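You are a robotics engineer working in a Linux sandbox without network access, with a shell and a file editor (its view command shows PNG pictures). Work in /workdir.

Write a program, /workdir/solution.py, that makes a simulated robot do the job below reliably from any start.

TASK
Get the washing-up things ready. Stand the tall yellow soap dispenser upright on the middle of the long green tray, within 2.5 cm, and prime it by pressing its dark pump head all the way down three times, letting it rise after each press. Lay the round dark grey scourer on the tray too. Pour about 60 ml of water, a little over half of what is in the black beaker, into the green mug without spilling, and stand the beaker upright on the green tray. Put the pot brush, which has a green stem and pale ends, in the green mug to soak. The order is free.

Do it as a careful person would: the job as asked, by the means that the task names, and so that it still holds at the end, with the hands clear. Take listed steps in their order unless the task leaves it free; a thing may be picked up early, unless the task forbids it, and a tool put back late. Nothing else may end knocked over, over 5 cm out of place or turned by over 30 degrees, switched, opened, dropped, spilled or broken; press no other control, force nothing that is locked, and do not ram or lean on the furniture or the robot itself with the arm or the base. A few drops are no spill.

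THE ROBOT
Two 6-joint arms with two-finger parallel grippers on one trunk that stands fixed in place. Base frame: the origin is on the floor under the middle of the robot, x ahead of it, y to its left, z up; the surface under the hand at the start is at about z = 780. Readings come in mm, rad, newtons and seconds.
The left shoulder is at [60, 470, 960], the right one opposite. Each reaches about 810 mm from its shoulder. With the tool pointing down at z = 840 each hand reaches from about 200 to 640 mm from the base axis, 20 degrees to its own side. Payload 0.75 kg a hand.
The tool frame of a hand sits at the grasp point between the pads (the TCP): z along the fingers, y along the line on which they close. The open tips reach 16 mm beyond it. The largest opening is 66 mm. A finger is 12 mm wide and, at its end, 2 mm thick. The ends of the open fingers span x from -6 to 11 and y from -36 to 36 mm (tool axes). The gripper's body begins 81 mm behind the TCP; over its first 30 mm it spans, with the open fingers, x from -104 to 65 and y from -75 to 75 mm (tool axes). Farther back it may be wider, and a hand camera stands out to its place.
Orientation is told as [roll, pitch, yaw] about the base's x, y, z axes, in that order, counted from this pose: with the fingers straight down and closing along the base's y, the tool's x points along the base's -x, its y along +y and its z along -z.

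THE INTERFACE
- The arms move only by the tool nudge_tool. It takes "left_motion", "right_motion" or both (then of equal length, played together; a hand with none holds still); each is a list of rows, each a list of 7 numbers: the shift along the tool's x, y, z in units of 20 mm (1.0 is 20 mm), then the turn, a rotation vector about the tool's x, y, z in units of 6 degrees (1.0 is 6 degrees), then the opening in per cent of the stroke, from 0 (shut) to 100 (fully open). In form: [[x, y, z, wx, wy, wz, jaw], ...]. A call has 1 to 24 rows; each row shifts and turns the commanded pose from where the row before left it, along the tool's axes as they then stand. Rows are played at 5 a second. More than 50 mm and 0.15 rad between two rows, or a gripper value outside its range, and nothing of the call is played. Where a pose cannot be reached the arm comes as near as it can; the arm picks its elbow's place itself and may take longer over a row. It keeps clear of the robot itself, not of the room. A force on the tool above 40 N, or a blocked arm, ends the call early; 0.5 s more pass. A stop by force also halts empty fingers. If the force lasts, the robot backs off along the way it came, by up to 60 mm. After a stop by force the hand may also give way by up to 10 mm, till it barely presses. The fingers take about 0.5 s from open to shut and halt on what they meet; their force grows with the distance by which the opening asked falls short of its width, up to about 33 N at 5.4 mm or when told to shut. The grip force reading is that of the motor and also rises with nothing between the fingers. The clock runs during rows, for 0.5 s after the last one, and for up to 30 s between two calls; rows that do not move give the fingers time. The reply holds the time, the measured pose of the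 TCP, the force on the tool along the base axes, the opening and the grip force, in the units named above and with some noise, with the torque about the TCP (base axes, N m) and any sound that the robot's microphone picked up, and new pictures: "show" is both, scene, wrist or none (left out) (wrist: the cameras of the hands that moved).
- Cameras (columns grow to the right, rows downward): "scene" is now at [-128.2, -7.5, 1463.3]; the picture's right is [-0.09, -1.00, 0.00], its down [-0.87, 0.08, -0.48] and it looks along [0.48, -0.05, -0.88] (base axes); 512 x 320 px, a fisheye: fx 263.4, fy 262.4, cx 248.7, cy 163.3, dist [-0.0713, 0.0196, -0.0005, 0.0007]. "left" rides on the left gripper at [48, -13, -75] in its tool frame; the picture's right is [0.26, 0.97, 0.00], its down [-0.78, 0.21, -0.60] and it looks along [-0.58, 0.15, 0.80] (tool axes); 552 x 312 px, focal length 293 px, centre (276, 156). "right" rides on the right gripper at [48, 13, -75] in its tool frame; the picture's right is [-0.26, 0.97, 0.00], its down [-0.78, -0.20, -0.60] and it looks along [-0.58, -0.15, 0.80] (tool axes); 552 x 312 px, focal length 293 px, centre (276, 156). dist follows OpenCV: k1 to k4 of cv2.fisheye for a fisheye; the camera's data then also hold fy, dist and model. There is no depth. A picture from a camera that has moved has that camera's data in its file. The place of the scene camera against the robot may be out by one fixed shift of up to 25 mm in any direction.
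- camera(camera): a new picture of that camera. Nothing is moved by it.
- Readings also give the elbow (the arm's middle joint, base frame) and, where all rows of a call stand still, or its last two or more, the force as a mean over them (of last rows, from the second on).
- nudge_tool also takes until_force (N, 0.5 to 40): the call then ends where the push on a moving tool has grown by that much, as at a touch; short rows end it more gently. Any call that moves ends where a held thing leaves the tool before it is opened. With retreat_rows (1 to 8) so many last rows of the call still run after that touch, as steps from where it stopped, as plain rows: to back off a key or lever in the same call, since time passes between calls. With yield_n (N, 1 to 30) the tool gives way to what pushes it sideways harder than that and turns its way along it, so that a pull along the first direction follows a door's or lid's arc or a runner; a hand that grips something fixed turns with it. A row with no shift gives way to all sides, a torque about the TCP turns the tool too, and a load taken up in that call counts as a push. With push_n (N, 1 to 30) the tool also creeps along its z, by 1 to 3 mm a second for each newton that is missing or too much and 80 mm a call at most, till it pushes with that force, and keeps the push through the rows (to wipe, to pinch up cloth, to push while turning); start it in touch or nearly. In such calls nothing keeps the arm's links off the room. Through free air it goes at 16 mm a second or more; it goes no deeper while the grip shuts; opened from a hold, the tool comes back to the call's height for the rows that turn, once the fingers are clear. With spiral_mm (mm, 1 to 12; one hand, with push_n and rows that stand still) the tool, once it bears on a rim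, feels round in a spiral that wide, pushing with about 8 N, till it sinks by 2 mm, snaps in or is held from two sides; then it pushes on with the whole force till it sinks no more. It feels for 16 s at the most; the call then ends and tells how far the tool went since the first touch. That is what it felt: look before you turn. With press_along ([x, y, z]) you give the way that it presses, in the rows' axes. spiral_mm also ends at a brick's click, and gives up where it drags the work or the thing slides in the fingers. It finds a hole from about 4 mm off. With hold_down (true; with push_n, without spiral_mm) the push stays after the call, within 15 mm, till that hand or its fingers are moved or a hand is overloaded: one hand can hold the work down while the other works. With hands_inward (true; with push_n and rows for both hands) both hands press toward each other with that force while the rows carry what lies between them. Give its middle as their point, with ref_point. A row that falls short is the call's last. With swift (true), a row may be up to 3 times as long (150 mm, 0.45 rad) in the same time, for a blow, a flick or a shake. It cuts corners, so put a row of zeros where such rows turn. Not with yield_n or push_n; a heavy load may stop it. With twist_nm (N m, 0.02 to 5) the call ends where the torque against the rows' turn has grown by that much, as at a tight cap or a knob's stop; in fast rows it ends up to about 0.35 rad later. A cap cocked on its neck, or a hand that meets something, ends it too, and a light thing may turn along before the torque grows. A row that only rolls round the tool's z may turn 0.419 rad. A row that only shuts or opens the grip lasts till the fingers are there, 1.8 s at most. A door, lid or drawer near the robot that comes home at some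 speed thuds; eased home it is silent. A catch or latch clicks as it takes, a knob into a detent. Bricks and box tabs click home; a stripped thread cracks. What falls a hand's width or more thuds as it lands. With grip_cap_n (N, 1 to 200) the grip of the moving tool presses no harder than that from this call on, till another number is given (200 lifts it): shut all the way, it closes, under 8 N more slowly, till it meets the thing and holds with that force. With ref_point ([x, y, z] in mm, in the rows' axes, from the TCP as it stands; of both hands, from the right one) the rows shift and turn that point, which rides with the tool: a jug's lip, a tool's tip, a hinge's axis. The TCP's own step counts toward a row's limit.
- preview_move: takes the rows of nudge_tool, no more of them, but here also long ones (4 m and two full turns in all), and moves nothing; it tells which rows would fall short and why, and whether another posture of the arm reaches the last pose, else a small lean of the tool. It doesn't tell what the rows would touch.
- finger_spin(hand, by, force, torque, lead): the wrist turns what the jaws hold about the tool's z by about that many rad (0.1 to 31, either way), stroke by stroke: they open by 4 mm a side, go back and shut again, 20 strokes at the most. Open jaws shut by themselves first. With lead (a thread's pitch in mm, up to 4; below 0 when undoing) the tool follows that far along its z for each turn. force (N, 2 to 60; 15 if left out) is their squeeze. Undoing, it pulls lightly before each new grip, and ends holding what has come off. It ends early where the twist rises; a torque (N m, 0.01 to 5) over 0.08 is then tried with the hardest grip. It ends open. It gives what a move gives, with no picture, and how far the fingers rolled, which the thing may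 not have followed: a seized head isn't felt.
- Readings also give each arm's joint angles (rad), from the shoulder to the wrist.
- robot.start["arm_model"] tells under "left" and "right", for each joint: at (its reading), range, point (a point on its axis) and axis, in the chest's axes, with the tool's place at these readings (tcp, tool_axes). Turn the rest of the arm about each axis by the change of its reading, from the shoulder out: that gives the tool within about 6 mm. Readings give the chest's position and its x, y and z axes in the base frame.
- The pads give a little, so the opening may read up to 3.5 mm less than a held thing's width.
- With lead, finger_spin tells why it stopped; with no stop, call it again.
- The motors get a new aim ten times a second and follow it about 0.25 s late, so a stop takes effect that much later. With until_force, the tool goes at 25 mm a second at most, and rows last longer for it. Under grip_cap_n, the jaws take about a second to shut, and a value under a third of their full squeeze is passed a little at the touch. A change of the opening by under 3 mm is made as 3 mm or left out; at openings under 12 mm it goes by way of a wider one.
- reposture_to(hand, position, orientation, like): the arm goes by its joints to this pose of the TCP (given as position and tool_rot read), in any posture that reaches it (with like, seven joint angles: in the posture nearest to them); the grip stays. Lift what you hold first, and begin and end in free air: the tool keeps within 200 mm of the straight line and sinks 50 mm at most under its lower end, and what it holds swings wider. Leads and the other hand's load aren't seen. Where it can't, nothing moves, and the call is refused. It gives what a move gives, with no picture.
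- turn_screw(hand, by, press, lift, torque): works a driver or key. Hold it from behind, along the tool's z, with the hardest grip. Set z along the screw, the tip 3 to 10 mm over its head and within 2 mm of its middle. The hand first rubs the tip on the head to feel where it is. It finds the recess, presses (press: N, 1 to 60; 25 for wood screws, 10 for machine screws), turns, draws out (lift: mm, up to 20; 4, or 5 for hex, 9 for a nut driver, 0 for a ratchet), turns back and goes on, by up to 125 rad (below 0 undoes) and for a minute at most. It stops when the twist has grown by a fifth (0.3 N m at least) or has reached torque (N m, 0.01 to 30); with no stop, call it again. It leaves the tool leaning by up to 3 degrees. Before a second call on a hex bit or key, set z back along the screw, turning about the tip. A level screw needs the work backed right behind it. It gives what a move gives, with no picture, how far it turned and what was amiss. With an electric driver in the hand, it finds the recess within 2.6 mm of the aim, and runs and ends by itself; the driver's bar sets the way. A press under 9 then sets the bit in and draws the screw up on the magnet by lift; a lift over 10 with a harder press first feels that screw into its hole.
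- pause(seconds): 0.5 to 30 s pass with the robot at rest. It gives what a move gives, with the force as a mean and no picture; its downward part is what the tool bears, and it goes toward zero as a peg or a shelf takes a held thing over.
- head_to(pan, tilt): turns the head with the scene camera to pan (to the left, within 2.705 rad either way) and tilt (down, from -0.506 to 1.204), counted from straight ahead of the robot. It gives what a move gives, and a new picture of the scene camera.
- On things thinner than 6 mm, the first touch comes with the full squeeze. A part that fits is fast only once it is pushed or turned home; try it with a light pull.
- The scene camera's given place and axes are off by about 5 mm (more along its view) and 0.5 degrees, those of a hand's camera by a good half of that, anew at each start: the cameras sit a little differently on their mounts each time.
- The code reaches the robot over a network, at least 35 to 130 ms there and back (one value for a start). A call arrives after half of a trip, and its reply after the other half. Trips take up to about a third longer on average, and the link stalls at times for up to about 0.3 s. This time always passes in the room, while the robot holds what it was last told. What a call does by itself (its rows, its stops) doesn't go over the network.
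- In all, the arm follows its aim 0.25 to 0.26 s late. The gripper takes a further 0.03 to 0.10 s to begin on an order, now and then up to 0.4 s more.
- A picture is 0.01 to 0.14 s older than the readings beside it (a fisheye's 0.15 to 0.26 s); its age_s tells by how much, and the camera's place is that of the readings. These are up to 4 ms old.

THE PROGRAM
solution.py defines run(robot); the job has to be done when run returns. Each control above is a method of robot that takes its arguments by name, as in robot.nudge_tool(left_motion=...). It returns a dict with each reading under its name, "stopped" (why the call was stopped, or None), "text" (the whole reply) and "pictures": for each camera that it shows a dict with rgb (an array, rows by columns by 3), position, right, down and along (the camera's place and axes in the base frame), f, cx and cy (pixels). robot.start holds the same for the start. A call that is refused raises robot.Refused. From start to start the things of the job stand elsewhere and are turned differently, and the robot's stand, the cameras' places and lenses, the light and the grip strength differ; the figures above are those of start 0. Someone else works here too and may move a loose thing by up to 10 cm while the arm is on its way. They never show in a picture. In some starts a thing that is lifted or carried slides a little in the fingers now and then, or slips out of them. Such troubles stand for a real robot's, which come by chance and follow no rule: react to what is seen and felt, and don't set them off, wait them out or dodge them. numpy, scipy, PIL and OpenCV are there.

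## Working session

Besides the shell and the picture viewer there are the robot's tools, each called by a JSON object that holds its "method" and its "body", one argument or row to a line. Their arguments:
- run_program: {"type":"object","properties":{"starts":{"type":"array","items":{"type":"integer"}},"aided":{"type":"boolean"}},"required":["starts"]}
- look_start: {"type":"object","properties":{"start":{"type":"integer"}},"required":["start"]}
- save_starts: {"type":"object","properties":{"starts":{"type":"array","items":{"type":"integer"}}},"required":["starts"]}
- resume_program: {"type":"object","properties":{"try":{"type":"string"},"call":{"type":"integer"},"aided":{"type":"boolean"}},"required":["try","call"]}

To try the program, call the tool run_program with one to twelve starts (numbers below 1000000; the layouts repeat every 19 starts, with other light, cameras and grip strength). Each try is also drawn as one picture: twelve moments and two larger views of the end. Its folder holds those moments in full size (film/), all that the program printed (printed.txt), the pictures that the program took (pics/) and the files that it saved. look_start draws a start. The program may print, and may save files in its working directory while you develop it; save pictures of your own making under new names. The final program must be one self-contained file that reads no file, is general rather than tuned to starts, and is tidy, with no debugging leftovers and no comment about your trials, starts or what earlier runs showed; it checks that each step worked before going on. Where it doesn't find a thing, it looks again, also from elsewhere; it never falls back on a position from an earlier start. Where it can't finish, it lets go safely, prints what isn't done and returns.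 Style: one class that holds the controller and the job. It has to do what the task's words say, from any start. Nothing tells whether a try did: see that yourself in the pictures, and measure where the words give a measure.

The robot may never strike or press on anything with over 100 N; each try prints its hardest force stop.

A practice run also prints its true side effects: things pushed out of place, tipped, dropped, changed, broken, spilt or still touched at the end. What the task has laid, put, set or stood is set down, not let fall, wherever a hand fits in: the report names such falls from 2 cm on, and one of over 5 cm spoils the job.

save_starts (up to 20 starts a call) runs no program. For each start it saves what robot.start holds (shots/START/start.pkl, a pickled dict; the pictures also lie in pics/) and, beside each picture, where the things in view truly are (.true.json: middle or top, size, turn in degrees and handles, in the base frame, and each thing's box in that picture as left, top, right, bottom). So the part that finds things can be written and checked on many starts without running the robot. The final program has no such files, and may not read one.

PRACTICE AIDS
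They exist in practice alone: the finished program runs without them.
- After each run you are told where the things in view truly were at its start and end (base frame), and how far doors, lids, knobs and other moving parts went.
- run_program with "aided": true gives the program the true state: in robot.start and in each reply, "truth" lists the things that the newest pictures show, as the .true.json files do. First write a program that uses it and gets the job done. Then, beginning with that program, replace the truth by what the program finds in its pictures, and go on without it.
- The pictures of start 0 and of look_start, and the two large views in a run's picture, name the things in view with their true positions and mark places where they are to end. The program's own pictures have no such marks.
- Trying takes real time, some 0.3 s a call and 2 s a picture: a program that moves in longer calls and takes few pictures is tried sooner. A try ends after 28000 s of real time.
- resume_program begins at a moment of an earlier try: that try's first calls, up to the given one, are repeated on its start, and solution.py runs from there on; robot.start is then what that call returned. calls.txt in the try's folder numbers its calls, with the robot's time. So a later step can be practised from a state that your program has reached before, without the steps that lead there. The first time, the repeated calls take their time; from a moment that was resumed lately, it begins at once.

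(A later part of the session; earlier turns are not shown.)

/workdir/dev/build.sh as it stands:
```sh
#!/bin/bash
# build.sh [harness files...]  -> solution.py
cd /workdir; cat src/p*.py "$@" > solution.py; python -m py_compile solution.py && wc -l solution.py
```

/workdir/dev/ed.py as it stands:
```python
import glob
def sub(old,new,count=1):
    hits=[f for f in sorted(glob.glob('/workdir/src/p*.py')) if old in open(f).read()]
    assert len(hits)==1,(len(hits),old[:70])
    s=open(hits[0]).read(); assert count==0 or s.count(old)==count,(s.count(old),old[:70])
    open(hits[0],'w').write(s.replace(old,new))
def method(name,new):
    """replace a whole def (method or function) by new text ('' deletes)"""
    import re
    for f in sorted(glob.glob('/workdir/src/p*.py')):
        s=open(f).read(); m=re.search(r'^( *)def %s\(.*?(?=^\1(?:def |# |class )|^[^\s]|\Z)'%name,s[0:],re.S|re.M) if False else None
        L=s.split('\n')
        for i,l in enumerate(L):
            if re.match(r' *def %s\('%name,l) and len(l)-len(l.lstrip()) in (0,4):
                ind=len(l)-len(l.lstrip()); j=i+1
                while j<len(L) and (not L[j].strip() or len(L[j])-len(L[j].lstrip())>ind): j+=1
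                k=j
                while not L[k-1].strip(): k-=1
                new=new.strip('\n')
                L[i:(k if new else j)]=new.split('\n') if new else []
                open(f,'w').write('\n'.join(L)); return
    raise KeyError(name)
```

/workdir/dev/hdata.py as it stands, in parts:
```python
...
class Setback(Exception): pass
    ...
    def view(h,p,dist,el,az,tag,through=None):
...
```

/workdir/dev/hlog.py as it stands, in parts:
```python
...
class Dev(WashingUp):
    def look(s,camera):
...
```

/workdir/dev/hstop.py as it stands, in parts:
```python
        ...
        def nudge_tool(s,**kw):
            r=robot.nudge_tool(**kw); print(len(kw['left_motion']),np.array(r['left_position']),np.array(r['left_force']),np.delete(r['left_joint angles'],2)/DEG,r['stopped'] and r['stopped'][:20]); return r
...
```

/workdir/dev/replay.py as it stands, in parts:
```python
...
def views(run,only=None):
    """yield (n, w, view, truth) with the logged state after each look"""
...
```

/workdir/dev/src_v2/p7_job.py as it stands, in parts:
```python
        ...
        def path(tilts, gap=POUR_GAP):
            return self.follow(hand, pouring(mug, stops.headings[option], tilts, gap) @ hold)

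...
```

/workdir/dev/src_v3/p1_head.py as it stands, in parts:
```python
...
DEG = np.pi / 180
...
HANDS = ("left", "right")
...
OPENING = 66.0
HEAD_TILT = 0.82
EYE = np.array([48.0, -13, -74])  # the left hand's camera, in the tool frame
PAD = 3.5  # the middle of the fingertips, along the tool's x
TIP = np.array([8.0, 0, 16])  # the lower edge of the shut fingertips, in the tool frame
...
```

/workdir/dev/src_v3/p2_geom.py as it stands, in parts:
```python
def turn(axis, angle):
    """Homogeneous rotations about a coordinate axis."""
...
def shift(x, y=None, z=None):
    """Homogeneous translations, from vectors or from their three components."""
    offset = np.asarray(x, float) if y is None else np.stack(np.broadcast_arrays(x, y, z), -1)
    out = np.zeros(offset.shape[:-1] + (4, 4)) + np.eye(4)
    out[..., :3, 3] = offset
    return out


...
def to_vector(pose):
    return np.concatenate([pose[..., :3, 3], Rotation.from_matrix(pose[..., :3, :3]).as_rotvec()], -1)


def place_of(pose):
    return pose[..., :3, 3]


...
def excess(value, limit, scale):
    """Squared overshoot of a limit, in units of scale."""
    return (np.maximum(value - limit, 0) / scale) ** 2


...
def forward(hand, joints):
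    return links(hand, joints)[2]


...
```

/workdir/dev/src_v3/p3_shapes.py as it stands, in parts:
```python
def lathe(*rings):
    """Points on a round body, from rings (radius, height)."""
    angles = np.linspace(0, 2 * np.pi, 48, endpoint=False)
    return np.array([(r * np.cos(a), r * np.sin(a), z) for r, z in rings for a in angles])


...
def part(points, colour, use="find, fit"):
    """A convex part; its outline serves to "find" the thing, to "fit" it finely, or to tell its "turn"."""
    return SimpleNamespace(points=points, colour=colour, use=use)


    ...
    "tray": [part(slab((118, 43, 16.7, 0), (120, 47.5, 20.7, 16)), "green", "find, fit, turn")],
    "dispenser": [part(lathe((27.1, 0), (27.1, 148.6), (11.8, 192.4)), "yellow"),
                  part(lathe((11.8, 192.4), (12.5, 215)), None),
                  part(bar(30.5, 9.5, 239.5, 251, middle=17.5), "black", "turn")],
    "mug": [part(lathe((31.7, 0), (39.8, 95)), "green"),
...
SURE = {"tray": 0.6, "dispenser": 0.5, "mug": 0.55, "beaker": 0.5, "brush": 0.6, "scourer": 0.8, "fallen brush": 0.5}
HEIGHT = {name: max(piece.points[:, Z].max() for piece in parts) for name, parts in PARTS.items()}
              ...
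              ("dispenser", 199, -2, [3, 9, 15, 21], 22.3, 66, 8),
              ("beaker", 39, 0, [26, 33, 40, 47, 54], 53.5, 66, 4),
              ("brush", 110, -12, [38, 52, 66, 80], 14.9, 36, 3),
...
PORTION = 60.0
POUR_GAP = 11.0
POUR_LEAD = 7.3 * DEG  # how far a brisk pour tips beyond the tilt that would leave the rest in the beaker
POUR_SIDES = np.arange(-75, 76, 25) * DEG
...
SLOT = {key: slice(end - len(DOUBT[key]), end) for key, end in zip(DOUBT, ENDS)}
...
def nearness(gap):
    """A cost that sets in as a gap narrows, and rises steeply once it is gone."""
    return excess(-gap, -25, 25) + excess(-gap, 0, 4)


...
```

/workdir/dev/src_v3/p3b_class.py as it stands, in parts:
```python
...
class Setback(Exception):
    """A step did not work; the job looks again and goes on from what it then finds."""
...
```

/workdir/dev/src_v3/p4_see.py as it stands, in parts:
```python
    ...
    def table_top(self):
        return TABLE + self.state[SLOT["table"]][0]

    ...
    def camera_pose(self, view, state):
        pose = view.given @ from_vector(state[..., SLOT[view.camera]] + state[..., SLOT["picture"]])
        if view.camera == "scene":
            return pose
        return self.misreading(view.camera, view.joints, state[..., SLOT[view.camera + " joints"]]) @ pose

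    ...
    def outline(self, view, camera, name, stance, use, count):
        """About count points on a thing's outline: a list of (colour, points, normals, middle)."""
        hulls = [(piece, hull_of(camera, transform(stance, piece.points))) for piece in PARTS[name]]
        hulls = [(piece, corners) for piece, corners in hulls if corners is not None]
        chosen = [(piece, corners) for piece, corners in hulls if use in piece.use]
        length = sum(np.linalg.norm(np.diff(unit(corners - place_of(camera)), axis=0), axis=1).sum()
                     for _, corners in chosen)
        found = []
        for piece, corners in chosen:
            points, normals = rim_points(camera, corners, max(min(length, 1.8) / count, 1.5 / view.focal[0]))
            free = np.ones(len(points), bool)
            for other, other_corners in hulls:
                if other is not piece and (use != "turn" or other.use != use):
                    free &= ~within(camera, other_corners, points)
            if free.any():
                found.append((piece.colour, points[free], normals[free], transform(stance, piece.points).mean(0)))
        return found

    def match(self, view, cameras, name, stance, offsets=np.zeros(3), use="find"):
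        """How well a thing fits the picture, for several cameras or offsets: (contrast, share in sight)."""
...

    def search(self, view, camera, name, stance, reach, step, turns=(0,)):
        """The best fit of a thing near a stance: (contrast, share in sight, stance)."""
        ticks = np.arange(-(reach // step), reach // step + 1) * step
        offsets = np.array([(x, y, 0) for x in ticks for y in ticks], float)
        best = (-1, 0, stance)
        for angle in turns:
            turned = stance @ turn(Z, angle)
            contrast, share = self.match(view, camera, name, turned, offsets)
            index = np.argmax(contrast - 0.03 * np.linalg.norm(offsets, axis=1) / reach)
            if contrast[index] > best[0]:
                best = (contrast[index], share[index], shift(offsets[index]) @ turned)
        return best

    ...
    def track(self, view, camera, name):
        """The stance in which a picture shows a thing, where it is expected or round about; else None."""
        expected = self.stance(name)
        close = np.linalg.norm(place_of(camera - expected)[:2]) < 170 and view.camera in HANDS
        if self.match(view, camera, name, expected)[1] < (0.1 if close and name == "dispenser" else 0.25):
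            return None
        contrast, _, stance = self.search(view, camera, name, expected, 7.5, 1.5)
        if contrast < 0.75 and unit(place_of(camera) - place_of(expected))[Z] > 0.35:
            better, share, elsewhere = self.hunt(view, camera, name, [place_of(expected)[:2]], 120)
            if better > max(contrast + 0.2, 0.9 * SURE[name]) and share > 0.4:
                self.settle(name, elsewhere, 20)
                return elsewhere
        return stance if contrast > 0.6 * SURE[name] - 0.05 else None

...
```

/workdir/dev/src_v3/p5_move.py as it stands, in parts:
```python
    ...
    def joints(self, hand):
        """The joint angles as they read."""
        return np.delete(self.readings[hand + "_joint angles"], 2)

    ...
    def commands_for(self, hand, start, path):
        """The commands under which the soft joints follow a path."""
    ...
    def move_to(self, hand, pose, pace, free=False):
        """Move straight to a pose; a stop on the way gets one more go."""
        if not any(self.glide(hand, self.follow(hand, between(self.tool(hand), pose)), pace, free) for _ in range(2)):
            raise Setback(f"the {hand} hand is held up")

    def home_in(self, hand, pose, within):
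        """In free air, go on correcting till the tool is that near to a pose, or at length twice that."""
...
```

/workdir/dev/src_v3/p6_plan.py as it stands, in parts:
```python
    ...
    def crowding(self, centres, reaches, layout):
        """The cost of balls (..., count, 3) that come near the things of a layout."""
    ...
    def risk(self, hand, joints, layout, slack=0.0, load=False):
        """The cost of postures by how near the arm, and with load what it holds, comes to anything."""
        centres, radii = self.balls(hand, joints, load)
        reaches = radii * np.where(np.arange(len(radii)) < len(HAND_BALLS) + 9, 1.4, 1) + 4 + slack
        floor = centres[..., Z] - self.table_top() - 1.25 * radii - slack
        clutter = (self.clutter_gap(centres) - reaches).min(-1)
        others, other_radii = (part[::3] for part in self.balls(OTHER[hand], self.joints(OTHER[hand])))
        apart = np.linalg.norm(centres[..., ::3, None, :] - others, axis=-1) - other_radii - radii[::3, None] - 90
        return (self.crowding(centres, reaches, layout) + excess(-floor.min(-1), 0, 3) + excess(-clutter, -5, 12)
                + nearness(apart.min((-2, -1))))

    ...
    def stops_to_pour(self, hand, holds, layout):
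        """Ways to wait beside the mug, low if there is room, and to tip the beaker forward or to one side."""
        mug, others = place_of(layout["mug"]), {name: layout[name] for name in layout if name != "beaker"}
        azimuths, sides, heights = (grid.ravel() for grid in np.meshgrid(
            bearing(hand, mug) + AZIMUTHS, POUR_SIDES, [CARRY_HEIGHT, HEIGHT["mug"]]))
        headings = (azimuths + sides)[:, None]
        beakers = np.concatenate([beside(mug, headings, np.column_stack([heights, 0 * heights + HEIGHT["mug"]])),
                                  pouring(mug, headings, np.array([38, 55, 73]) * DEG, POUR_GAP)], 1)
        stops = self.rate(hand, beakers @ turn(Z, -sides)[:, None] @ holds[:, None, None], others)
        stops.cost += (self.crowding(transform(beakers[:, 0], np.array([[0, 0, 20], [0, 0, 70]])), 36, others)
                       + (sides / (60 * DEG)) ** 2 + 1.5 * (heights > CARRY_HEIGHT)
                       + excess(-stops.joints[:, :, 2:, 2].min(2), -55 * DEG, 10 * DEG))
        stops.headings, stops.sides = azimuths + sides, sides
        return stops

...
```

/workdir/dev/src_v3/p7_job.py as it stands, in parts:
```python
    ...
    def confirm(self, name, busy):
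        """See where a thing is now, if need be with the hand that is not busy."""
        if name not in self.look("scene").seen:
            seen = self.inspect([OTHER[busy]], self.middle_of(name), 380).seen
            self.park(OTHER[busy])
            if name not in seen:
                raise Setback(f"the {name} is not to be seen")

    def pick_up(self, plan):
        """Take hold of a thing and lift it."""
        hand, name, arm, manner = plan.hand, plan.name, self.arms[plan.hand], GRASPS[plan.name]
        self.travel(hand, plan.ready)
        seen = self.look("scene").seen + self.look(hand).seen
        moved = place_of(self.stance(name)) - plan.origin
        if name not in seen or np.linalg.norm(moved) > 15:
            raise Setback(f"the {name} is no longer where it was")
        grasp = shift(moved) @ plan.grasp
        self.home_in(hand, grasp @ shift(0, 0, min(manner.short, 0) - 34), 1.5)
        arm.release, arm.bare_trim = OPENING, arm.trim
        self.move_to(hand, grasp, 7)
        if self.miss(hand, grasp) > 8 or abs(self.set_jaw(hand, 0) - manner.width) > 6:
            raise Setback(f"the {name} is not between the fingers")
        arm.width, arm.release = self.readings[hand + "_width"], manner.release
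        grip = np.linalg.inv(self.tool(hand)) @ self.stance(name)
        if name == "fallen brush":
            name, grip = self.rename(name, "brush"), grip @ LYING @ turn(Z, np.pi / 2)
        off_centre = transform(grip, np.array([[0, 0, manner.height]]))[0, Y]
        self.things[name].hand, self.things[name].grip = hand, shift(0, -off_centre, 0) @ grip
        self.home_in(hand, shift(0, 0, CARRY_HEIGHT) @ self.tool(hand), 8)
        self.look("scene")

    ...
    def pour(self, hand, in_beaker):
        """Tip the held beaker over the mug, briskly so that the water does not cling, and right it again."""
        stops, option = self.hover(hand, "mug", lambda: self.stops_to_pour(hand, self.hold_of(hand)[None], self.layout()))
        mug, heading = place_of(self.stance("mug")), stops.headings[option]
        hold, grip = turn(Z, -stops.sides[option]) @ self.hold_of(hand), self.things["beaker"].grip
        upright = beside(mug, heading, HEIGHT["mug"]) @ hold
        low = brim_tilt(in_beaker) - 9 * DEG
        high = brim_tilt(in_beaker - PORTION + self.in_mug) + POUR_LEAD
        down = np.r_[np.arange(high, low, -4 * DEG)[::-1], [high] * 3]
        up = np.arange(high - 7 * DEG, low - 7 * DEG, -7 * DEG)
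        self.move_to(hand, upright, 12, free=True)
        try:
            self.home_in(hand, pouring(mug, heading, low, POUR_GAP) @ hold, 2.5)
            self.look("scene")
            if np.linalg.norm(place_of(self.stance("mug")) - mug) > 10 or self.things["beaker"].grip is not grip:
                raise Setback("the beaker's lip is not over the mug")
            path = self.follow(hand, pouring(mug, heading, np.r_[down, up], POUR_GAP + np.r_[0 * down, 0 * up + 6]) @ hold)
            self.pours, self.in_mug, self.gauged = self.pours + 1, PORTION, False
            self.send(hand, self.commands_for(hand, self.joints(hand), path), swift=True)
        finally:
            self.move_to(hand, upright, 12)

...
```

```bash
cd /workdir; python - <<'E'
exec(open('/workdir/dev/ed.py').read())
sub("HEAD_TILT = 0.82\n","HEAD_TILT = 0.82\nPLATFORM = np.array([156.0, 848])  # the x and z of the upper front edge of the robot's body\n")
sub("""        return (self.crowding(centres, reaches, layout) + excess(-floor.min(-1), 0, 3) + excess(-clutter, -5, 12)
                + nearness(apart.min((-2, -1))))""","""        body = np.linalg.norm(np.maximum(centres[..., [X, Z]] - PLATFORM, 0), axis=-1) - radii - 4
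        return (self.crowding(centres, reaches, layout) + excess(-floor.min(-1), 0, 3) + excess(-clutter, -5, 12)
                + nearness(apart.min((-2, -1))) + nearness(body.min(-1)))""")
sub("POUR_LEAD = 7.3 * DEG ","POUR_RATES = 9 * DEG, 15 * DEG  # down and up, in a row\nPOUR_LEAD = 11.7 * DEG ")
sub("""        down = np.r_[np.arange(high, low, -4 * DEG)[::-1], [high] * 3]
        up = np.arange(high - 7 * DEG, low - 7 * DEG, -7 * DEG)
""","""        down, up = np.arange(high, low, -POUR_RATES[0])[::-1], np.r_[np.arange(high, low, -POUR_RATES[1]), low]
""")
sub("POUR_GAP + np.r_[0 * down, 0 * up + 6]","POUR_GAP + np.r_[0 * down, 6 * (up < high)]")
sub("np.array([38, 55, 73]) * DEG","np.array([38, 57, 76]) * DEG")
sub('("beaker", 39, 0, [26','("beaker", 39, 4, [26')
E
grep -n "look left\|look right" runs/02[134]*/log.txt | grep "dis!" | cut -c1-130 | head -30; python dev/replay.py 024_start14:144,155 2>&1 | tail -3
```

```text
runs/021_start7/log.txt:97:100 look right tra 0.77/0.4 dis!0.26/0.2 mug 0.82/0.9 bea 0.68/0.7  | dis[3.3 2.6]
runs/023_start13/log.txt:17: 17 look right tra 0.96/0.7 dis!0.52/0.2 mug 0.80/0.9 bea 0.66/0.3 bru 0.82/0.6 sco 0.95/1.0  | 
runs/023_start13/log.txt:30: 25 look right tra 0.92/1.0 dis!0.02/0.3 mug 0.45/0.4  | bru[4.3 0.1]
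runs/023_start13/log.txt:152:146 look right tra 0.56/0.8 dis!0.32/0.2 mug 0.45/0.9 bru 0.32/0.4 sco 0.47/1.0  | 
runs/023_start14/log.txt:248:225 look right dis!0.40/0.2  | bru[4.3 4.5]
runs/023_start17/log.txt:51: 52 look left tra 0.91/0.4 dis!0.42/0.2 mug 0.82/1.0 bea 0.70/1.0 bru 0.96/0.6 sco 0.89/0.6  | 
runs/024_start0/log.txt:135:132 look right tra 0.58/0.3 dis!0.53/0.2 mug 0.74/0.9 bea 0.81/0.4  | 
runs/024_start10/log.txt:119:123 look right tra 0.63/0.3 dis!0.61/0.2 mug 0.79/1.0 bea 0.65/0.9  | bru[2.9 2.9]
runs/024_start12/log.txt:21: 20 look right tra 0.75/0.9 dis!0.34/0.3 bea 0.75/0.5 sco 0.73/0.8  | 
runs/024_start7/log.txt:96: 96 look right tra 0.74/0.4 dis!0.21/0.2 mug 0.80/0.9 bea 0.60/0.6  | dis[3.8 2.8]
```

```bash
cd /workdir; sed -n '/PICK_UP dispenser/,+4p' runs/024_start14/log.txt | cut -c1-150; for f in runs/02[134]*/log.txt; do sed -n '/PICK_UP dispenser/,+3p' $f | grep "look" | awk '{printf "%s:", $3; for(i=4;i<=NF;i++){ if($i=="dis") printf "%s ", $(i+1); else if ($i ~ /^dis!/) printf "%s ", $i}; printf "  "}'; echo; done | head -30
```

```text
140 PICK_UP dispenser left cost 0.1 dip 3
142  glide l 2 at [380. 169. 986.] miss [-1.9 -0.9  1.6] q [  68.   14.  128. -108.   71.  145.] w 66.0
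143 look scene tra 0.97/0.7 mug 0.86/0.8 bea 0.76/1.0 bru 0.61/0.6 sco 0.88/1.0  | bru[5.5 3.4]
144 look left   | bru[5.5 3.4]
144 SETBACK in pick_up the dispenser is no longer where it was
151 PICK_UP dispenser left cost 0.2 dip 9
153  glide l 2 at [385. 184. 994.] miss [-0.5  1.3  3. ] q [  61.    4.  137. -120.   55.  146.] w 66.0
154 look scene tra 0.94/0.7 dis!0.54/0.2 mug 0.84/0.8 bea 0.74/1.0 bru 0.63/0.6 sco 0.89/1.0  | bru[6.  2.9]
155 look left   | bru[6.  2.9]
155 SETBACK in pick_up the dispenser is no longer where it was
162 PICK_UP dispenser left cost 0.4 dip 21
164  glide l 2 at [ 440.  227. 1003.] miss [-1.2  1.9 -0.1] q [   9.   12.  112.   78.   67. -119.] w 66.0
165 look scene tra 0.96/0.7 dis 0.90/1.0 mug 0.88/0.8 bea 0.73/1.0 bru 0.60/0.6 sco 0.89/1.0  | bru[7.2 3.1]
166 look left bea 0.90/0.4  | bru[7.4 2.9]
167  glide l 3 at [443. 199. 994.] miss [0.5 0.5 1. ] q [  13.   14.  111.   81.   63. -119.] w 66.0
scene:  left:  scene:0.87/0.9   left:  
scene:0.83/0.4   left:  
scene:0.84/0.9   left:  
scene:  right:  scene:0.84/0.8   right:  
scene:  right:  scene:0.90/0.9   right:  scene:  right:  scene:0.93/0.9   right:  
scene:  left:  scene:  left:  scene:  left:  scene:0.93/0.9   left:  
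scene:0.90/0.8   left:  
scene:0.89/0.8   right:  scene:  right:  scene:0.91/0.8   right:  scene:0.91/0.8   right:  scene:  right:dis!0.40/0.2   scene:  right:  
scene:0.92/0.8   left:  
scene:0.68/0.4   left:  
scene:0.86/0.8   left:  
scene:  left:  scene:  left:  scene:0.85/0.9   left:  
scene:  left:  
scene:0.87/0.7   left:  
scene:0.75/0.9   left:  
scene:0.91/0.9   left:  
scene:0.90/0.8   left:  
scene:  left:  scene:dis!0.54/0.2   left:  scene:0.90/1.0   left:  
scene:0.82/0.8   left:  
scene:0.87/0.8   left:  
scene:0.84/0.7   left:  scene:0.94/0.6   right:  
```

View /workdir/m0.png

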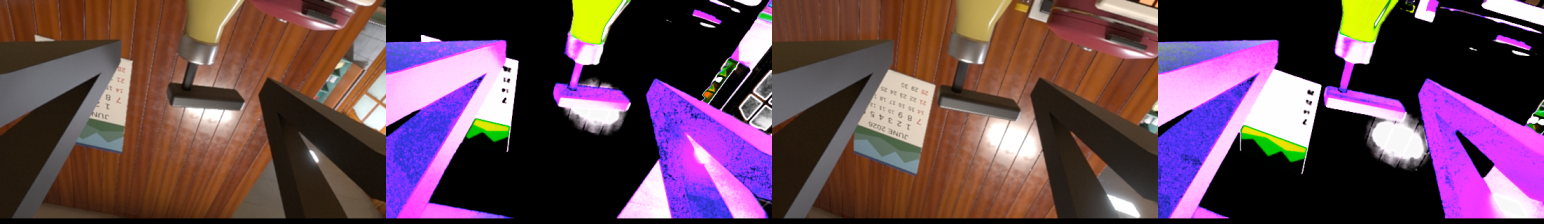

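```bash
cd /workdir; python - <<'E'
exec(open('/workdir/dev/ed.py').read())
sub('''"""A convex part; its outline serves to "find" the thing, to "fit" it finely, or to tell its "turn"."""''',
'''"""A convex part; its outline serves to "find" the thing, see it from "near", "fit" it finely or tell its "turn"."""''')
sub('''[part(lathe((27.1, 0), (27.1, 148.6), (11.8, 192.4)), "yellow"),
''','''[part(lathe((27.1, 0), (27.1, 148.6)), "yellow"),
                  part(lathe((27.1, 148.6), (11.8, 192.4)), "yellow", "find, fit, near"),
''')
sub('''middle=17.5), "black", "turn")]''','''middle=17.5), "black", "near, turn")]''')
sub("def search(self, view, camera, name, stance, reach, step, turns=(0,)):","def search(self, view, camera, name, stance, reach, step, turns=(0,), use=\"find\"):")
sub("contrast, share = self.match(view, camera, name, turned, offsets)","contrast, share = self.match(view, camera, name, turned, offsets, use)")
sub('''        close = np.linalg.norm(place_of(camera - expected)[:2]) < 170 and view.camera in HANDS
        if self.match(view, camera, name, expected)[1] < (0.1 if close and name == "dispenser" else 0.25):
            return None
        contrast, _, stance = self.search(view, camera, name, expected, 7.5, 1.5)
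''','''        near = np.linalg.norm(place_of(camera - expected) - [0, 0, HEIGHT[name]]) < 210
        use = "near" if near and name == "dispenser" else "find"
        if self.match(view, camera, name, expected, use=use)[1] < 0.25:
            return None
        contrast, _, stance = self.search(view, camera, name, expected, 7.5, 1.5, use=use)
''')
sub('''if other is not piece and (use != "turn" or other.use != use):''','''if other is not piece and (use != "turn" or other.use != use):''')
E
dev/build.sh dev/hlog.py; cat > dev/ctest.py <<'E'
"""close looks before a grasp: with the expected place displaced, the look must not confirm it"""
import sys,re,copy
sys.path.insert(0,'/workdir/dev'); from replay import *
rng=np.random.default_rng(0); only=sys.argv[2:]; res={}
for d in sorted(glob.glob('/workdir/runs/'+sys.argv[1])):
    run=d.split('/')[-1]; want={}; name=None
    for l in open(d+'/log.txt'):
        p=l.split()
        if len(p)<3: continue
        if p[1]=='PICK_UP': name=p[2] if p[2]!='fallen' else None
        elif p[1] in('jaw','SETBACK'): name=None
        elif name and p[1]=='look' and p[2]!='scene' and (not only or name in only): want[int(p[0])]=name
    for n,w,v,T in views(run,list(want)):
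        name=want[n]; st,P=w.state.copy(),w.doubt.copy(); th=copy.deepcopy(w.things); true=place_of(w.stance(name)); out=[]
        m=w.match(v,w.camera_pose(v,st),name,w.stance(name),use='near' if name=='dispenser' else 'find')
        for dist in (0,12,25,50,90):
            a=rng.uniform(0,7); w.state=st.copy(); w.doubt=P.copy(); w.things=copy.deepcopy(th); w.state[SLOT[name]][:2]+=dist*np.array([np.cos(a),np.sin(a)]); exp=place_of(w.stance(name))
            s=name in w.look(v.camera).seen; e=np.linalg.norm(place_of(w.stance(name))-true)
            k='-' if not s else 'ok' if e<4 else 'far' if np.linalg.norm(place_of(w.stance(name))-exp)>15 else 'BAD'
            out.append(k+('' if k in('-','ok') else '%.0f'%e)); res.setdefault((name,dist),[]).append(k)
        w.state,w.doubt,w.things=st,P,th
        if out[0]!='ok' or any('BAD' in o for o in out[2:]) or m[0]<.45: print(run,n,name,'%.2f/%.2f'%m,*out,flush=True)
for k in sorted(res): print(k,dict(collections.Counter(res[k])))
E
export OMP_NUM_THREADS=1 OPENBLAS_NUM_THREADS=1; time python dev/ctest.py '02[134]_*' dispenser
```

```text
1670 solution.py
021_start11 21 dispenser 0.40/0.72 ok BAD12 BAD24 - -
021_start11 32 dispenser 0.57/0.67 ok BAD12 BAD21 - -
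021_start5 54 dispenser 0.70/0.69 ok BAD11 BAD24 BAD50 -
021_start6 145 dispenser 0.72/0.69 ok BAD12 BAD25 - -
021_start7 109 dispenser 0.64/0.60 ok BAD11 BAD25 - -
023_start10 65 dispenser 0.44/0.59 ok BAD11 BAD25 - -
023_start10 109 dispenser 0.77/0.67 ok BAD12 BAD25 - -
023_start10 119 dispenser 0.55/0.62 ok BAD11 BAD24 - -
023_start12 118 dispenser 0.67/0.70 ok BAD12 BAD22 - -
023_start12 140 dispenser 0.69/0.70 ok BAD11 BAD24 - -
023_start12 151 dispenser 0.38/0.67 ok BAD12 BAD25 - -
023_start13 66 dispenser 0.77/0.78 ok BAD11 BAD26 - -
023_start14 173 dispenser 0.86/0.72 ok BAD11 BAD25 - -
023_start14 225 dispenser 0.79/0.88 ok BAD11 BAD24 - -
023_start14 237 dispenser 0.70/0.81 ok BAD11 BAD25 - -
023_start15 57 dispenser 0.60/0.74 ok BAD16 BAD25 - -
023_start17 21 dispenser 0.64/0.69 ok BAD9 BAD23 - -
023_start9 57 dispenser 0.50/0.63 ok BAD8 BAD24 - -
023_start9 68 dispenser 0.50/0.69 ok BAD10 BAD25 - -
023_start9 78 dispenser 0.74/0.77 ok BAD12 BAD24 - -
024_start1 21 dispenser 0.76/0.68 ok BAD11 BAD24 - BAD90
024_start11 107 dispenser 0.73/0.71 ok BAD12 BAD25 - -
024_start12 55 dispenser 0.78/0.69 ok BAD11 BAD25 - -
024_start14 155 dispenser 0.54/0.64 ok BAD12 BAD24 - -
024_start14 166 dispenser 0.81/0.79 ok BAD12 BAD25 BAD49 -
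024_start18 137 dispenser 0.73/0.61 ok BAD11 BAD25 - -
('dispenser', 0) {'ok': 39}
('dispenser', 12) {'BAD': 39}
('dispenser', 25) {'BAD': 26, '-': 13}
('dispenser', 50) {'-': 37, 'BAD': 2}
('dispenser', 90) {'-': 38, 'BAD': 1}
real	1m24.756s
user	1m21.253s
sys	0m1.444s
```

```bash
cd /workdir; python - <<'E'
exec(open('/workdir/dev/ed.py').read())
method('hunt','''
    def hunt(self, view, camera, name, middles, reach, use="find"):
        """The best fit of a thing anywhere near some points."""
        sweep = {"tray": 180, "fallen brush": 360}.get(name, 0)
        coarse, fine = (np.arange(0, sweep, 15) * DEG, np.arange(-9, 10, 3) * DEG) if sweep else ((0,), (0,))
        step = 14 if name == "tray" else 4 if use == "near" else 7
        starts = [shift(x, y, self.table_top()) @ turn(Z, self.state[SLOT[name]][2]) for x, y in middles]
        fits = sorted((self.search(view, camera, name, start, reach, step, coarse, use) for start in starts),
                      key=lambda fit: -fit[0])
        return max((self.search(view, camera, name, fit[2], 12, 3, fine, use) for fit in fits[:3]), key=lambda fit: fit[0])
''')
sub("[place_of(expected)[:2]], 120)","[place_of(expected)[:2]], 120, use)")
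E
dev/build.sh dev/hlog.py; export OMP_NUM_THREADS=1 OPENBLAS_NUM_THREADS=1; (python dev/ctest.py '02[134]_*' dispenser > /tmp/c1.txt &  python dev/ctest.py '02[134]_*' beaker scourer brush > /tmp/c2.txt; wait); cat /tmp/c1.txt /tmp/c2.txt
```

```text
1671 solution.py
021_start11 21 dispenser 0.40/0.72 ok BAD12 BAD24 - -
021_start11 32 dispenser 0.57/0.67 ok BAD12 BAD21 - far5
021_start5 54 dispenser 0.70/0.69 ok BAD11 BAD24 BAD50 -
021_start7 109 dispenser 0.64/0.60 ok BAD11 BAD25 ok ok
023_start10 65 dispenser 0.44/0.59 ok BAD11 far30 far30 -
023_start10 119 dispenser 0.55/0.62 ok far19 BAD24 far12 -
023_start12 140 dispenser 0.69/0.70 ok BAD11 BAD24 ok ok
023_start12 151 dispenser 0.38/0.67 ok BAD12 far8 far8 -
023_start15 57 dispenser 0.60/0.74 ok BAD16 BAD25 far8 -
023_start17 21 dispenser 0.64/0.69 ok BAD9 BAD23 - -
023_start9 57 dispenser 0.50/0.63 ok BAD5 BAD24 far5 -
023_start9 78 dispenser 0.74/0.77 ok ok BAD24 - -
('dispenser', 0) {'ok': 39}
('dispenser', 12) {'BAD': 35, 'far': 1, 'ok': 3}
('dispenser', 25) {'BAD': 10, 'ok': 21, 'far': 8}
('dispenser', 50) {'-': 11, 'BAD': 1, 'ok': 15, 'far': 12}
('dispenser', 90) {'-': 30, 'far': 4, 'ok': 5}
021_start11 122 beaker 0.87/0.58 ok BAD12 BAD25 - -
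021_start11 179 scourer 0.49/1.00 ok BAD12 BAD25 - -
021_start11 214 beaker 0.87/0.56 ok BAD12 ok BAD50 -
021_start6 67 brush 0.44/0.37 ok BAD12 BAD25 - -
021_start6 104 scourer -0.01/0.66 - - - - -
021_start7 57 beaker 0.89/0.61 ok BAD12 BAD26 ok -
023_start12 188 beaker 0.72/0.65 ok BAD12 ok ok BAD90
023_start12 231 brush 0.19/0.39 ok - - - -
023_start12 361 scourer 0.56/0.77 ok BAD12 BAD25 - -
023_start13 20 scourer -0.02/0.81 - - - - -
023_start13 99 beaker 0.86/0.61 ok BAD11 BAD25 ok -
023_start13 146 brush 0.32/0.42 ok - - - -
023_start15 92 beaker 0.71/0.56 ok BAD12 BAD25 ok ok
024_start0 20 scourer 0.27/0.74 ok BAD12 - - -
024_start11 22 beaker 0.75/0.88 ok BAD12 BAD25 far28 ok
024_start11 141 scourer -0.01/0.87 - - - - -
024_start12 135 brush 0.42/0.49 ok BAD12 far6 far7 -
024_start14 21 scourer 0.58/1.00 ok BAD12 BAD25 - -
024_start14 61 beaker 0.73/0.84 ok BAD12 BAD25 ok -
024_start18 22 beaker 0.80/0.56 ok BAD13 BAD25 ok ok
024_start18 102 scourer 0.51/0.94 ok BAD12 BAD25 - -
('beaker', 0) {'ok': 23}
('beaker', 12) {'BAD': 21, 'far': 1, 'ok': 1}
('beaker', 25) {'ok': 12, 'BAD': 7, 'far': 2, '-': 2}
('beaker', 50) {'far': 4, '-': 2, 'BAD': 1, 'ok': 16}
('beaker', 90) {'-': 17, 'far': 1, 'BAD': 1, 'ok': 4}
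('brush', 0) {'ok': 21}
('brush', 12) {'BAD': 15, 'ok': 4, '-': 2}
('brush', 25) {'ok': 12, 'BAD': 1, '-': 4, 'far': 4}
('brush', 50) {'ok': 6, '-': 11, 'far': 4}
('brush', 90) {'ok': 6, '-': 14, 'far': 1}
('scourer', 0) {'ok': 28, '-': 3}
('scourer', 12) {'BAD': 26, '-': 3, 'ok': 2}
('scourer', 25) {'-': 11, 'BAD': 4, 'ok': 16}
('scourer', 50) {'-': 17, 'ok': 13, 'far': 1}
('scourer', 90) {'-': 23, 'ok': 8}
```

```bash
cd /workdir; grep -h "TRUE.*loose" runs/0[12]*/log.txt | wc -l; for f in runs/02[0134]*/log.txt; do grep -B3 -A3 "TRUE.*loose" $f | cut -c1-135 | sed "s#^#$(echo $f | cut -d/ -f2) #" | grep -v "grip\|sink\|jaw" | grep -B2 -A1 "TRUE.*loose"; done | grep -v "^--" | head -90
```

```text
34
020_start6 152 look scene tra 0.93/0.6 dis 0.78/1.0 mug 0.68/0.9 bea 0.19/0.5 bru 0.39/0.5 sco 0.62/0.9  | bea[31.6  5.3] bru[8.3 0. ]
020_start6 153 look left bea!-0.02/0.5  | bea[31.6  5.3] bru[8.3 0. ]
020_start6 154   TRUE dispenser loose [ 7. -6.  0.] tilt 0.0 w None z -14.5
020_start6 154   TRUE tray loose [ 6. -7.  0.] tilt 0.0 w None z 0.0
020_start6 154   TRUE scourer loose [ 3. -4.  0.] tilt 0.0 w None z 4.0
020_start6 154   TRUE beaker loose [ 22. -20.  -1.] tilt 0.0 w None z 3.5
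020_start6 154  glide l 4 at [668.  81. 885.] miss [ 9.2  1.7 39.4] q [ 30.  53.  60.  55.  13. -65.] w 65.8
020_start6 158 SETBACK in pick_up the left hand does not get to its goal
020_start6 158 SETBACK in bring the left hand does not get to its goal
020_start6 159   TRUE beaker loose [-4.  0.  1.] tilt 0.0 w None z 4.5
020_start6 160  glide l 2 at [ 294.  472. 1154.] miss [  3.5   2.4 -25.6] q [  1. -17.  90.  -3. 111.  -6.] w 65.8
020_start7  24  glide r 5 at [358. -75. 875.] miss [-0.2 -5.9 -1.8] q [ 75.  40.  89. -67.  76. 127.] w 57.7
020_start7  24 POUR right 113.5
020_start7  25   TRUE mug loose [-40. -62. -20.] tilt 86.0 w None z -19.5
020_start7  25  glide r 3 at [ 299. -171.  938.] miss [-1.2 -1.  -1. ] q [ 80.  14. 121. -70.  72. 134.] w 57.7
020_start7  94  glide r 1 at [ 256. -223. 1012.] miss [-0.5 -0.3 -3.6] q [ 52. -14. 115.   1.  68.   1.] w 14.7
020_start7  95  glide r 1 at [ 256. -224. 1014.] miss [-0.2 -1.3 -1.3] q [ 52. -14. 114.   1.  69.   1.] w 14.7
020_start7  96   TRUE mug loose [18. -9.  3.] tilt 85.0 w None z -16.5
020_start7  96  glide r 8 at [ 257. -221.  926.] miss [-0.1  1.7  2.7] q [ 52.  -8. 127.   1.  50.   1.] w 14.7
020_start7  99   TRUE mug loose [ 0.  1. -3.] tilt 86.0 w None z -19.5
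020_start7 101   TRUE mug loose [2. 4. 0.] tilt 86.0 w None z -19.5
020_start7 104 LET_GO right
020_start7 106   TRUE brush loose [-45.  30. -28.] tilt 62.0 w None z -17.0
020_start7 106  glide r 6 at [ 249. -230.  973.] miss [-2.9 -2.3 -2.3] q [ 52. -15. 124.   1.  59.   1.] w 39.9
020_start7 113 look right sco 0.99/1.0  | dis[4.4 1.8] mug[-50.9  14.7] bea[ 3.4 -2.2] bru[-9.4 11. ]
020_start7 113 PICK_UP scourer right cost 0.3 dip 70
020_start7 114   TRUE scourer loose [ 49. -31.   0.] tilt 0.0 w None z 0.0
020_start7 114  glide r 1 at [ 372. -480.  865.] miss [-1.5 -0.1  1.6] q [-13.  -1. 134.  29.  39. -82.] w 65.8
020_start7 127  glide r 1 at [ 427. -501.  833.] miss [-0.3 -0.3 -1.2] q [-12.  11. 127.  29.  30. -67.] w 65.8
020_start7 128  glide r 3 at [ 441. -494.  804.] miss [ 4.3 -0.1  1.3] q [-11.  17. 126.  34.  25. -71.] w 65.8
020_start7 129   TRUE scourer loose [ 3. -1.  1.] tilt 3.0 w None z 1.0
020_start7 130  glide r 5 at [ 445. -492.  862.] miss [2.2 1.2 3.6] q [-10.   8. 123.  25.  34. -61.] w 53.2
020_start8 151  glide r 1 at [ 562. -120.  836.] miss [-0.4 -0.3  0.3] q [37. 48. 59. -9. 54. 32.] w 66.1
020_start8 152  glide r 3 at [ 573. -118.  803.] miss [-0.6  0.5  0. ] q [37. 53. 56. -8. 52. 32.] w 66.1
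020_start8 153   TRUE scourer loose [1. 3. 0.] tilt 12.0 w None z 4.0
020_start8 154  glide r 5 at [ 575. -115.  858.] miss [ 0.6  0.7 -1.2] q [37. 50. 52. -7. 58. 30.] w 53.2
020_start8 --
020_start8 202 LET_GO left
020_start8 204   TRUE scourer loose [-3.  1.  0.] tilt 0.0 w None z 4.0
020_start8 204  glide l 6 at [578. 235. 849.] miss [-5.8 -2.8 -2.3] q [ 16.  33.  94.  58.  27. -73.] w 63.3
021_start11 166 look right tra!0.37/0.2 sco 0.98/1.0  | 
021_start11 166 PICK_UP scourer right cost 0.4 dip 40
021_start11 167   TRUE scourer loose [-17.  52.   0.] tilt 0.0 w None z 0.0
021_start11 167  glide r 1 at [ 438. -397.  846.] miss [-0.6 -1.3  0.2] q [ -11.   20.  126.   70.   51. -136.] w 66.0
021_start11 --
021_start11 239 LET_GO left
021_start11 241   TRUE beaker loose [-4.  1.  0.] tilt 0.0 w None z 4.5
021_start11 241  glide l 6 at [598.  69. 853.] miss [-2.8 -7.5  0.1] q [  28.   50.   74.   99.   31. -117.] w 65.8
021_start6 101 look right tra 0.86/0.5 bea 0.61/0.4 sco 0.91/1.0  | bru[ 5.3 -1.4]
021_start6 101 PICK_UP scourer right cost 0.2 dip 70
021_start6 102   TRUE scourer loose [-16.  12.   0.] tilt 1.0 w None z 0.0
021_start6 102  glide r 1 at [ 493. -214.  868.] miss [-0.1 -0.1  1.1] q [31. 25. 96. -3. 40. -1.] w 65.8
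021_start6 103   TRUE scourer loose [-25.  17.   0.] tilt 0.0 w None z 0.0
021_start6 103 look scene tra 0.95/0.8 dis 0.93/1.0 mug 0.87/0.8 bea 0.77/1.0 bru 0.67/0.5  | bru[ 7.7 -0.4] sco[ 41.  -29.3]
021_start6 104   TRUE scourer loose [-34.  26.   0.] tilt 0.0 w None z 0.0
021_start6 104 look right tra 0.72/0.3 sco!-0.01/0.7  | bru[ 7.9 -0.3] sco[ 74.7 -55.5]
021_start7  61  glide r 1 at [333. -56. 841.] miss [0.9 0.1 1.6] q [ 77.  42.  87. -60.  72. 127.] w 66.1
021_start7  62  glide r 3 at [359. -65. 820.] miss [-0.6  0.4 -1.2] q [ 73.  45.  87. -63.  68. 128.] w 66.1
021_start7  63   TRUE beaker loose [1. 3. 0.] tilt 0.0 w None z 0.5
021_start7  64  glide r 3 at [359. -67. 850.] miss [-0.7 -3.2 -4.5] q [ 73.  41.  88. -62.  70. 124.] w 54.2
023_start12  66 look right tra 0.96/0.8 sco 0.93/1.0  | 
023_start12  66 PICK_UP scourer right cost 3.3 dip 40
023_start12  67   TRUE mug loose [43. 89.  0.] tilt 0.0 w None z 0.5
023_start12  67  glide r 2 at [ 520. -142.  845.] miss [-1.  -0.2  0.5] q [  29.   34.   99.   78.   25. -105.] w 66.0
023_start12  70  glide r 3 at [ 531. -121.  824.] miss [-0.8 -0.5 -0.3] q [  30.   39.   94.   80.   24. -107.] w 66.0
023_start12  71  glide r 3 at [542. -98. 801.] miss [-1.8 -0.7 -1.6] q [  32.   45.   88.   81.   22. -105.] w 66.0
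023_start12  72   TRUE scourer loose [-3.  3.  1.] tilt 2.0 w None z 1.0
023_start12  73  glide r 3 at [544. -96. 840.] miss [0.2 1.6 3.5] q [ 32.  40.  87.  71.  23. -94.] w 52.8
023_start12 155  glide l 1 at [418. 308. 984.] miss [-1.  -0.7 -0.1] q [  -2.   10.  138.  104.   76. -148.] w 66.0
023_start12 156  glide l 3 at [435. 277. 985.] miss [-0.5 -0.   3.6] q [   4.   12.  135.  109.   72. -148.] w 66.0
023_start12 157   TRUE dispenser loose [-4. -2.  1.] tilt 1.0 w None z -17.5
023_start12 158  glide l 3 at [ 435.  275. 1018.] miss [-1.6 -1.6 -2.6] q [   4.    6.  133.  107.   69. -142.] w 22.4
023_start13  17 look right tra 0.96/0.7 dis!0.52/0.2 mug 0.80/0.9 bea 0.66/0.3 bru 0.82/0.6 sco 0.95/1.0  | 
023_start13  17 PICK_UP scourer right cost 0.4 dip 58
023_start13  18   TRUE scourer loose [-69.  -5.   0.] tilt 0.0 w None z 0.0
023_start13  18  glide r 1 at [ 316. -101.  859.] miss [-0.7  1.  -0. ] q [ 64.  17. 115. -41.  33.  82.] w 65.9
023_start9  82  glide l 1 at [421. 310. 989.] miss [-1.7 -0.2 -1.7] q [   3.   -7.  139.  108.   44. -128.] w 66.0
023_start9  83  glide l 4 at [445. 285. 980.] miss [ 0.4 -0.1  2. ] q [   8.   -1.  135.  115.   41. -133.] w 66.0
023_start9  84   TRUE dispenser loose [-3.  0.  1.] tilt 1.0 w None z -17.5
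023_start9  85  glide l 3 at [ 445.  285. 1013.] miss [-1.8 -0.  -3. ] q [   8.   -6.  133.  107.   39. -122.] w 21.8
023_start9 110 water beaker 112.8
023_start9 110 PICK_UP beaker left cost 0.8 dip 33
023_start9 111   TRUE mug loose [ -7. -63.   0.] tilt 0.0 w None z 0.5
023_start9 111  glide l 2 at [420. 184. 853.] miss [ 2.2  1.3 -0.2] q [  16.   32.  104.   71.   65. -129.] w 66.0
024_start0  17 look right tra 0.87/1.0 sco 0.94/1.0  | 
024_start0  17 PICK_UP scourer right cost 0.3 dip 58
024_start0  18   TRUE scourer loose [-17.  54.   0.] tilt 0.0 w None z 0.0
024_start0  18  glide r 1 at [ 452. -172.  860.] miss [-1.1 -2.1  0.3] q [ 29.  24. 103.  38.  35. -78.] w 66.0
024_start0 142  glide r 1 at [ 227. -230.  923.] miss [ 0.6  0.4 -1.3] q [ 55. -11. 131.   1.  49. -16.] w 66.0
024_start0 143  glide r 4 at [ 231. -222.  878.] miss [ 0.6  1.3 -0.2] q [ 55.  -4. 133.   1.  39. -17.] w 66.0
```

```bash
cd /workdir; python - <<'E'
exec(open('/workdir/dev/ed.py').read())
sub('''            if better > max(contrast + 0.2, 0.9 * SURE[name]) and share > 0.4:
''','''            margin = 0.1 if near and 12 < np.linalg.norm(place_of(elsewhere - expected)) < 40 else 0.2
            if better > max(contrast + margin, 0.9 * SURE[name]) and share > 0.4:
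''')
sub('''        seen = self.look("scene").seen + self.look(hand).seen
        moved = place_of(self.stance(name)) - plan.origin
        if name not in seen or np.linalg.norm(moved) > 15:
            raise Setback(f"the {name} is no longer where it was")
        grasp = shift(moved) @ plan.grasp
        self.home_in(hand, grasp @ shift(0, 0, min(manner.short, 0) - 34), 1.5)
        arm.release, arm.bare_trim = OPENING, arm.trim
        self.move_to(hand, grasp, 7)
''','''        self.look("scene")
        self.home_in(hand, self.aim(plan) @ shift(0, 0, min(manner.short, 0) - 34), 1.5)
        grasp = self.aim(plan)
        arm.release, arm.bare_trim = OPENING, arm.trim
        self.move_to(hand, grasp, 7)
''')
sub('''    def pick_up(self, plan):
''','''    def aim(self, plan):
        """The planned grasp, corrected by what the hand's camera shows now."""
        seen = plan.name in self.look(plan.hand).seen
        moved = place_of(self.stance(plan.name)) - plan.origin
        if not seen or np.linalg.norm(moved) > 15:
            raise Setback(f"the {plan.name} is no longer where it was")
        return shift(moved) @ plan.grasp

    def pick_up(self, plan):
''')
E
grep -n "preview" src/p*.py; head -c 1500 runs/040_start1/prev.txt
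```

```text
left 10 26 250 860: left hand would fall short: row 11, 12, 13, 14, 15, 16, 17, 18, 19, 20, 21, 22 (row 11: the arm would meet the robot's body; short by 7.0 mm and 0.0 rad; no clear posture reaches the last pose from here)
left 10 26 250 890: left hand would fall short: row 14, 15, 16, 17, 18, 19, 20, 21, 22 (row 14: the arm would meet the robot's body; short by 13.0 mm and 0.0 rad; no clear posture reaches the last pose from here)
left 10 26 250 920: left hand would fall short: row 17, 18, 19, 20, 21, 22 (row 17: the arm would meet the robot's body; short by 4.0 mm and 0.0 rad; no clear posture reaches the last pose from here; it does with the tool turned by [-0.087, 0.524, 0.0] rad about the base axes)
left 10 26 250 950: every row is in reach
left 10 26 250 980: every row is in reach
left 10 26 250 1010: every row is in reach
left 10 26 250 1060: every row is in reach
left 10 26 120 860: left hand would fall short: row 10, 11, 12, 13, 14, 15, 16, 17, 18, 19, 20, 21, 22 (row 10: the arm would meet the robot's body; short by 5.0 mm and 0.0 rad; no clear posture reaches the last pose from here)
left 10 26 120 890: left hand would fall short: row 13, 14, 15, 16, 17, 18, 19, 20, 21, 22 (row 13: the arm would meet the robot's body; short by 9.0 mm and 0.0 rad; no clear posture reaches the last pose from here)
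left 10 26 120 920: left hand would fall short: row 17, 18, 19, 20, 21, 22 (row 17: the arm would meet the robot's body; short by 4.0 mm and 0.0 rad; no clear posture reac
```

```bash
cd /workdir; python - <<'E'
exec(open('/workdir/dev/ed.py').read())
method('send','''
    def rows_for(self, hand, commands, swift=False):
        """Joint commands as rows for the robot, split where they are too long."""
        arm = self.arms[hand]
        poses = [forward(hand, arm.command)]
        for start, end in zip([arm.command, *commands], commands):
            step = to_vector(np.linalg.inv(poses[-1]) @ forward(hand, end))
            length = max(np.linalg.norm(step[:3]) / 46, np.linalg.norm(step[3:]) / 0.14)
            poses.extend(forward(hand, np.linspace(start, end, int(length / (3 if swift else 1)) + 2)[1:]))
        steps = to_vector(np.linalg.inv(poses[:-1]) @ np.array(poses[1:])) / np.repeat([20, 6 * DEG], 3)
        return np.column_stack([steps, np.full(len(steps), arm.jaw)]).tolist()

    def in_reach(self, hand, commands):
        """Whether the robot expects to play all of some swift commands."""
        return "fall short" not in self.robot.preview_move(**{hand + "_motion": self.rows_for(hand, commands, True)})["text"]

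    def send(self, hand, commands, **options):
        """Play joint commands, one a row; tell whether all were played."""
        arm, rows = self.arms[hand], self.rows_for(hand, commands, **options)
        for first in range(0, len(rows), 24):
            self.readings = self.robot.nudge_tool(**{hand + "_motion": rows[first:first + 24]}, **options)
            arm.stopped = bool(self.readings["stopped"])
            if arm.stopped or any("out of reach" in key for key in self.readings):
                arm.command, arm.sliding = self.joints(hand), np.zeros(6)
                return False
        arm.command = commands[-1]
        return True
''')
sub('''            self.pours, self.in_mug, self.gauged = self.pours + 1, PORTION, False
            self.send(hand, self.commands_for(hand, self.joints(hand), path), swift=True)
''','''            commands = self.commands_for(hand, self.joints(hand), path)
            if not self.in_reach(hand, commands):
                raise Setback("the pour is out of reach")
            self.pours, self.in_mug, self.gauged = self.pours + 1, PORTION, False
            self.send(hand, commands, swift=True)
''')
E
dev/build.sh dev/hlog.py; export OMP_NUM_THREADS=1 OPENBLAS_NUM_THREADS=1; time python dev/ptest.py 2>&1 | tail -22 | cut -c1-200
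```

```text
1687 solution.py
[np.float64(41.4), np.float64(54.3), np.float64(63.1)]
0 1/4 1s | sco r 0.3 d58 a24 | dis l 0.1 d3 a24 | bea l 0.7 d33 a-48 | bru r 0.0 d80 a15 | press l 0.1 d33
1 1/7 1s | bea l 0.7 d33 a48 | bru r 0.0 d66 a-2 | dis l 0.0 d3 a24 | sco r 0.5 d32 a48 | press l 0.1 d33
2 1/6 1s | sco r 0.2 d70 a12 | dis l 0.1 d3 a-24 | bea l 0.3 d40 a-60 | bru r 0.1 d66 a-48 | press l 0.1 d33
3 2/7 1s | bea l 0.6 d54 a36 | bru r 0.0 d66 a20 | sco r 1.3 d32 a-48 | dis l 0.0 d3 a24 | press l 0.2 d33
4 3/8 1s | dis l 0.0 d3 a-24 | bea l 1.5 d26 a-48 | bru r 0.2 d52 a-55 | sco r 1.4 d32 a24 | press l 0.3 d33
5 1/2 2s | sco r 0.2 d70 a12 | dis l 0.1 d3 a-24 | bea l 0.8 d33 a-48 | bru r 0.0 d80 a-15 | press l 0.1 d33
6 2/8 1s | dis l 0.1 d3 a36 | bea l 1.2 d26 a-60 | bru r 0.2 d38 a-57 | sco r 0.4 d40 a36 | press r 0.4 d33
7 9/9 1s | sco r 0.3 d70 a36 | bea r 1.8 d47 a-72 | bru r 0.1 d80 a53 | dis r 10.2 d3 a-12 RELAY 5.0 l 0.0 [350.   0.] | press r 0.0 d42
8 3/2 1s | bea l 0.3 d40 a60 | bru r 0.3 d38 a88 | sco l 1.7 d32 a24 | dis l 0.0 d9 a-12 | press l 0.0 d42
9 2/10 1s | sco r 1.2 d40 a73 | dis l 0.1 d3 a-24 | bea l 0.6 d40 a-48 | bru r 0.0 d66 a15 | press l 0.1 d33
10 3/7 1s | sco r 0.3 d58 a36 | dis l 1.1 d3 a-36 | bea l 1.2 d26 a-48 | bru r 0.3 d80 a84 | press r 0.1 d33
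11 8/8 1s | bea r 4.6 d26 a-48 | bru r 0.0 d80 a-21 | sco r 0.4 d58 a36 | dis l 2.3 d3 a-36 | press r 0.1 d33
12 4/13 1s | sco r 3.1 d32 a48 | dis l 0.0 d3 a-24 | bea l 0.8 d40 a-48 | bru r 0.3 d66 a78 | press l 0.5 d33
13 2/3 1s | sco r 0.4 d58 a-36 | dis l 0.0 d3 a-24 | bea l 0.8 d33 a-48 | bru r 0.3 d38 a72 | press l 0.1 d33
14 2/2 1s | sco r 0.5 d32 a48 | bea r 1.4 d40 a-48 | bru r 0.0 d80 a16 | dis l 0.1 d3 a-24 | press r 0.1 d33
15 2/7 1s | bea l 1.0 d47 a-36 | bru l 0.0 d52 a-11 | sco r 1.0 d40 a-36 | dis l 0.0 d3 a-24 | press l 0.3 d33
16 1/7 1s | sco r 0.2 d70 a12 | dis l 0.0 d9 a12 | bea l 0.4 d33 a-60 | bru r 0.3 d66 a-75 | press l 0.0 d42
17 3/6 1s | dis l 0.0 d3 a24 | bea l 1.8 d26 a-48 | bru r 0.3 d80 a84 | sco r 0.7 d40 a60 | press l 0.2 d33
18 2/6 1s | bea l 1.0 d40 a36 | bru r 0.1 d66 a37 | sco r 0.5 d32 a48 | dis l 0.0 d3 a24 | press l 0.1 d33
real	0m27.119s
user	0m49.285s
sys	0m1.789s
```

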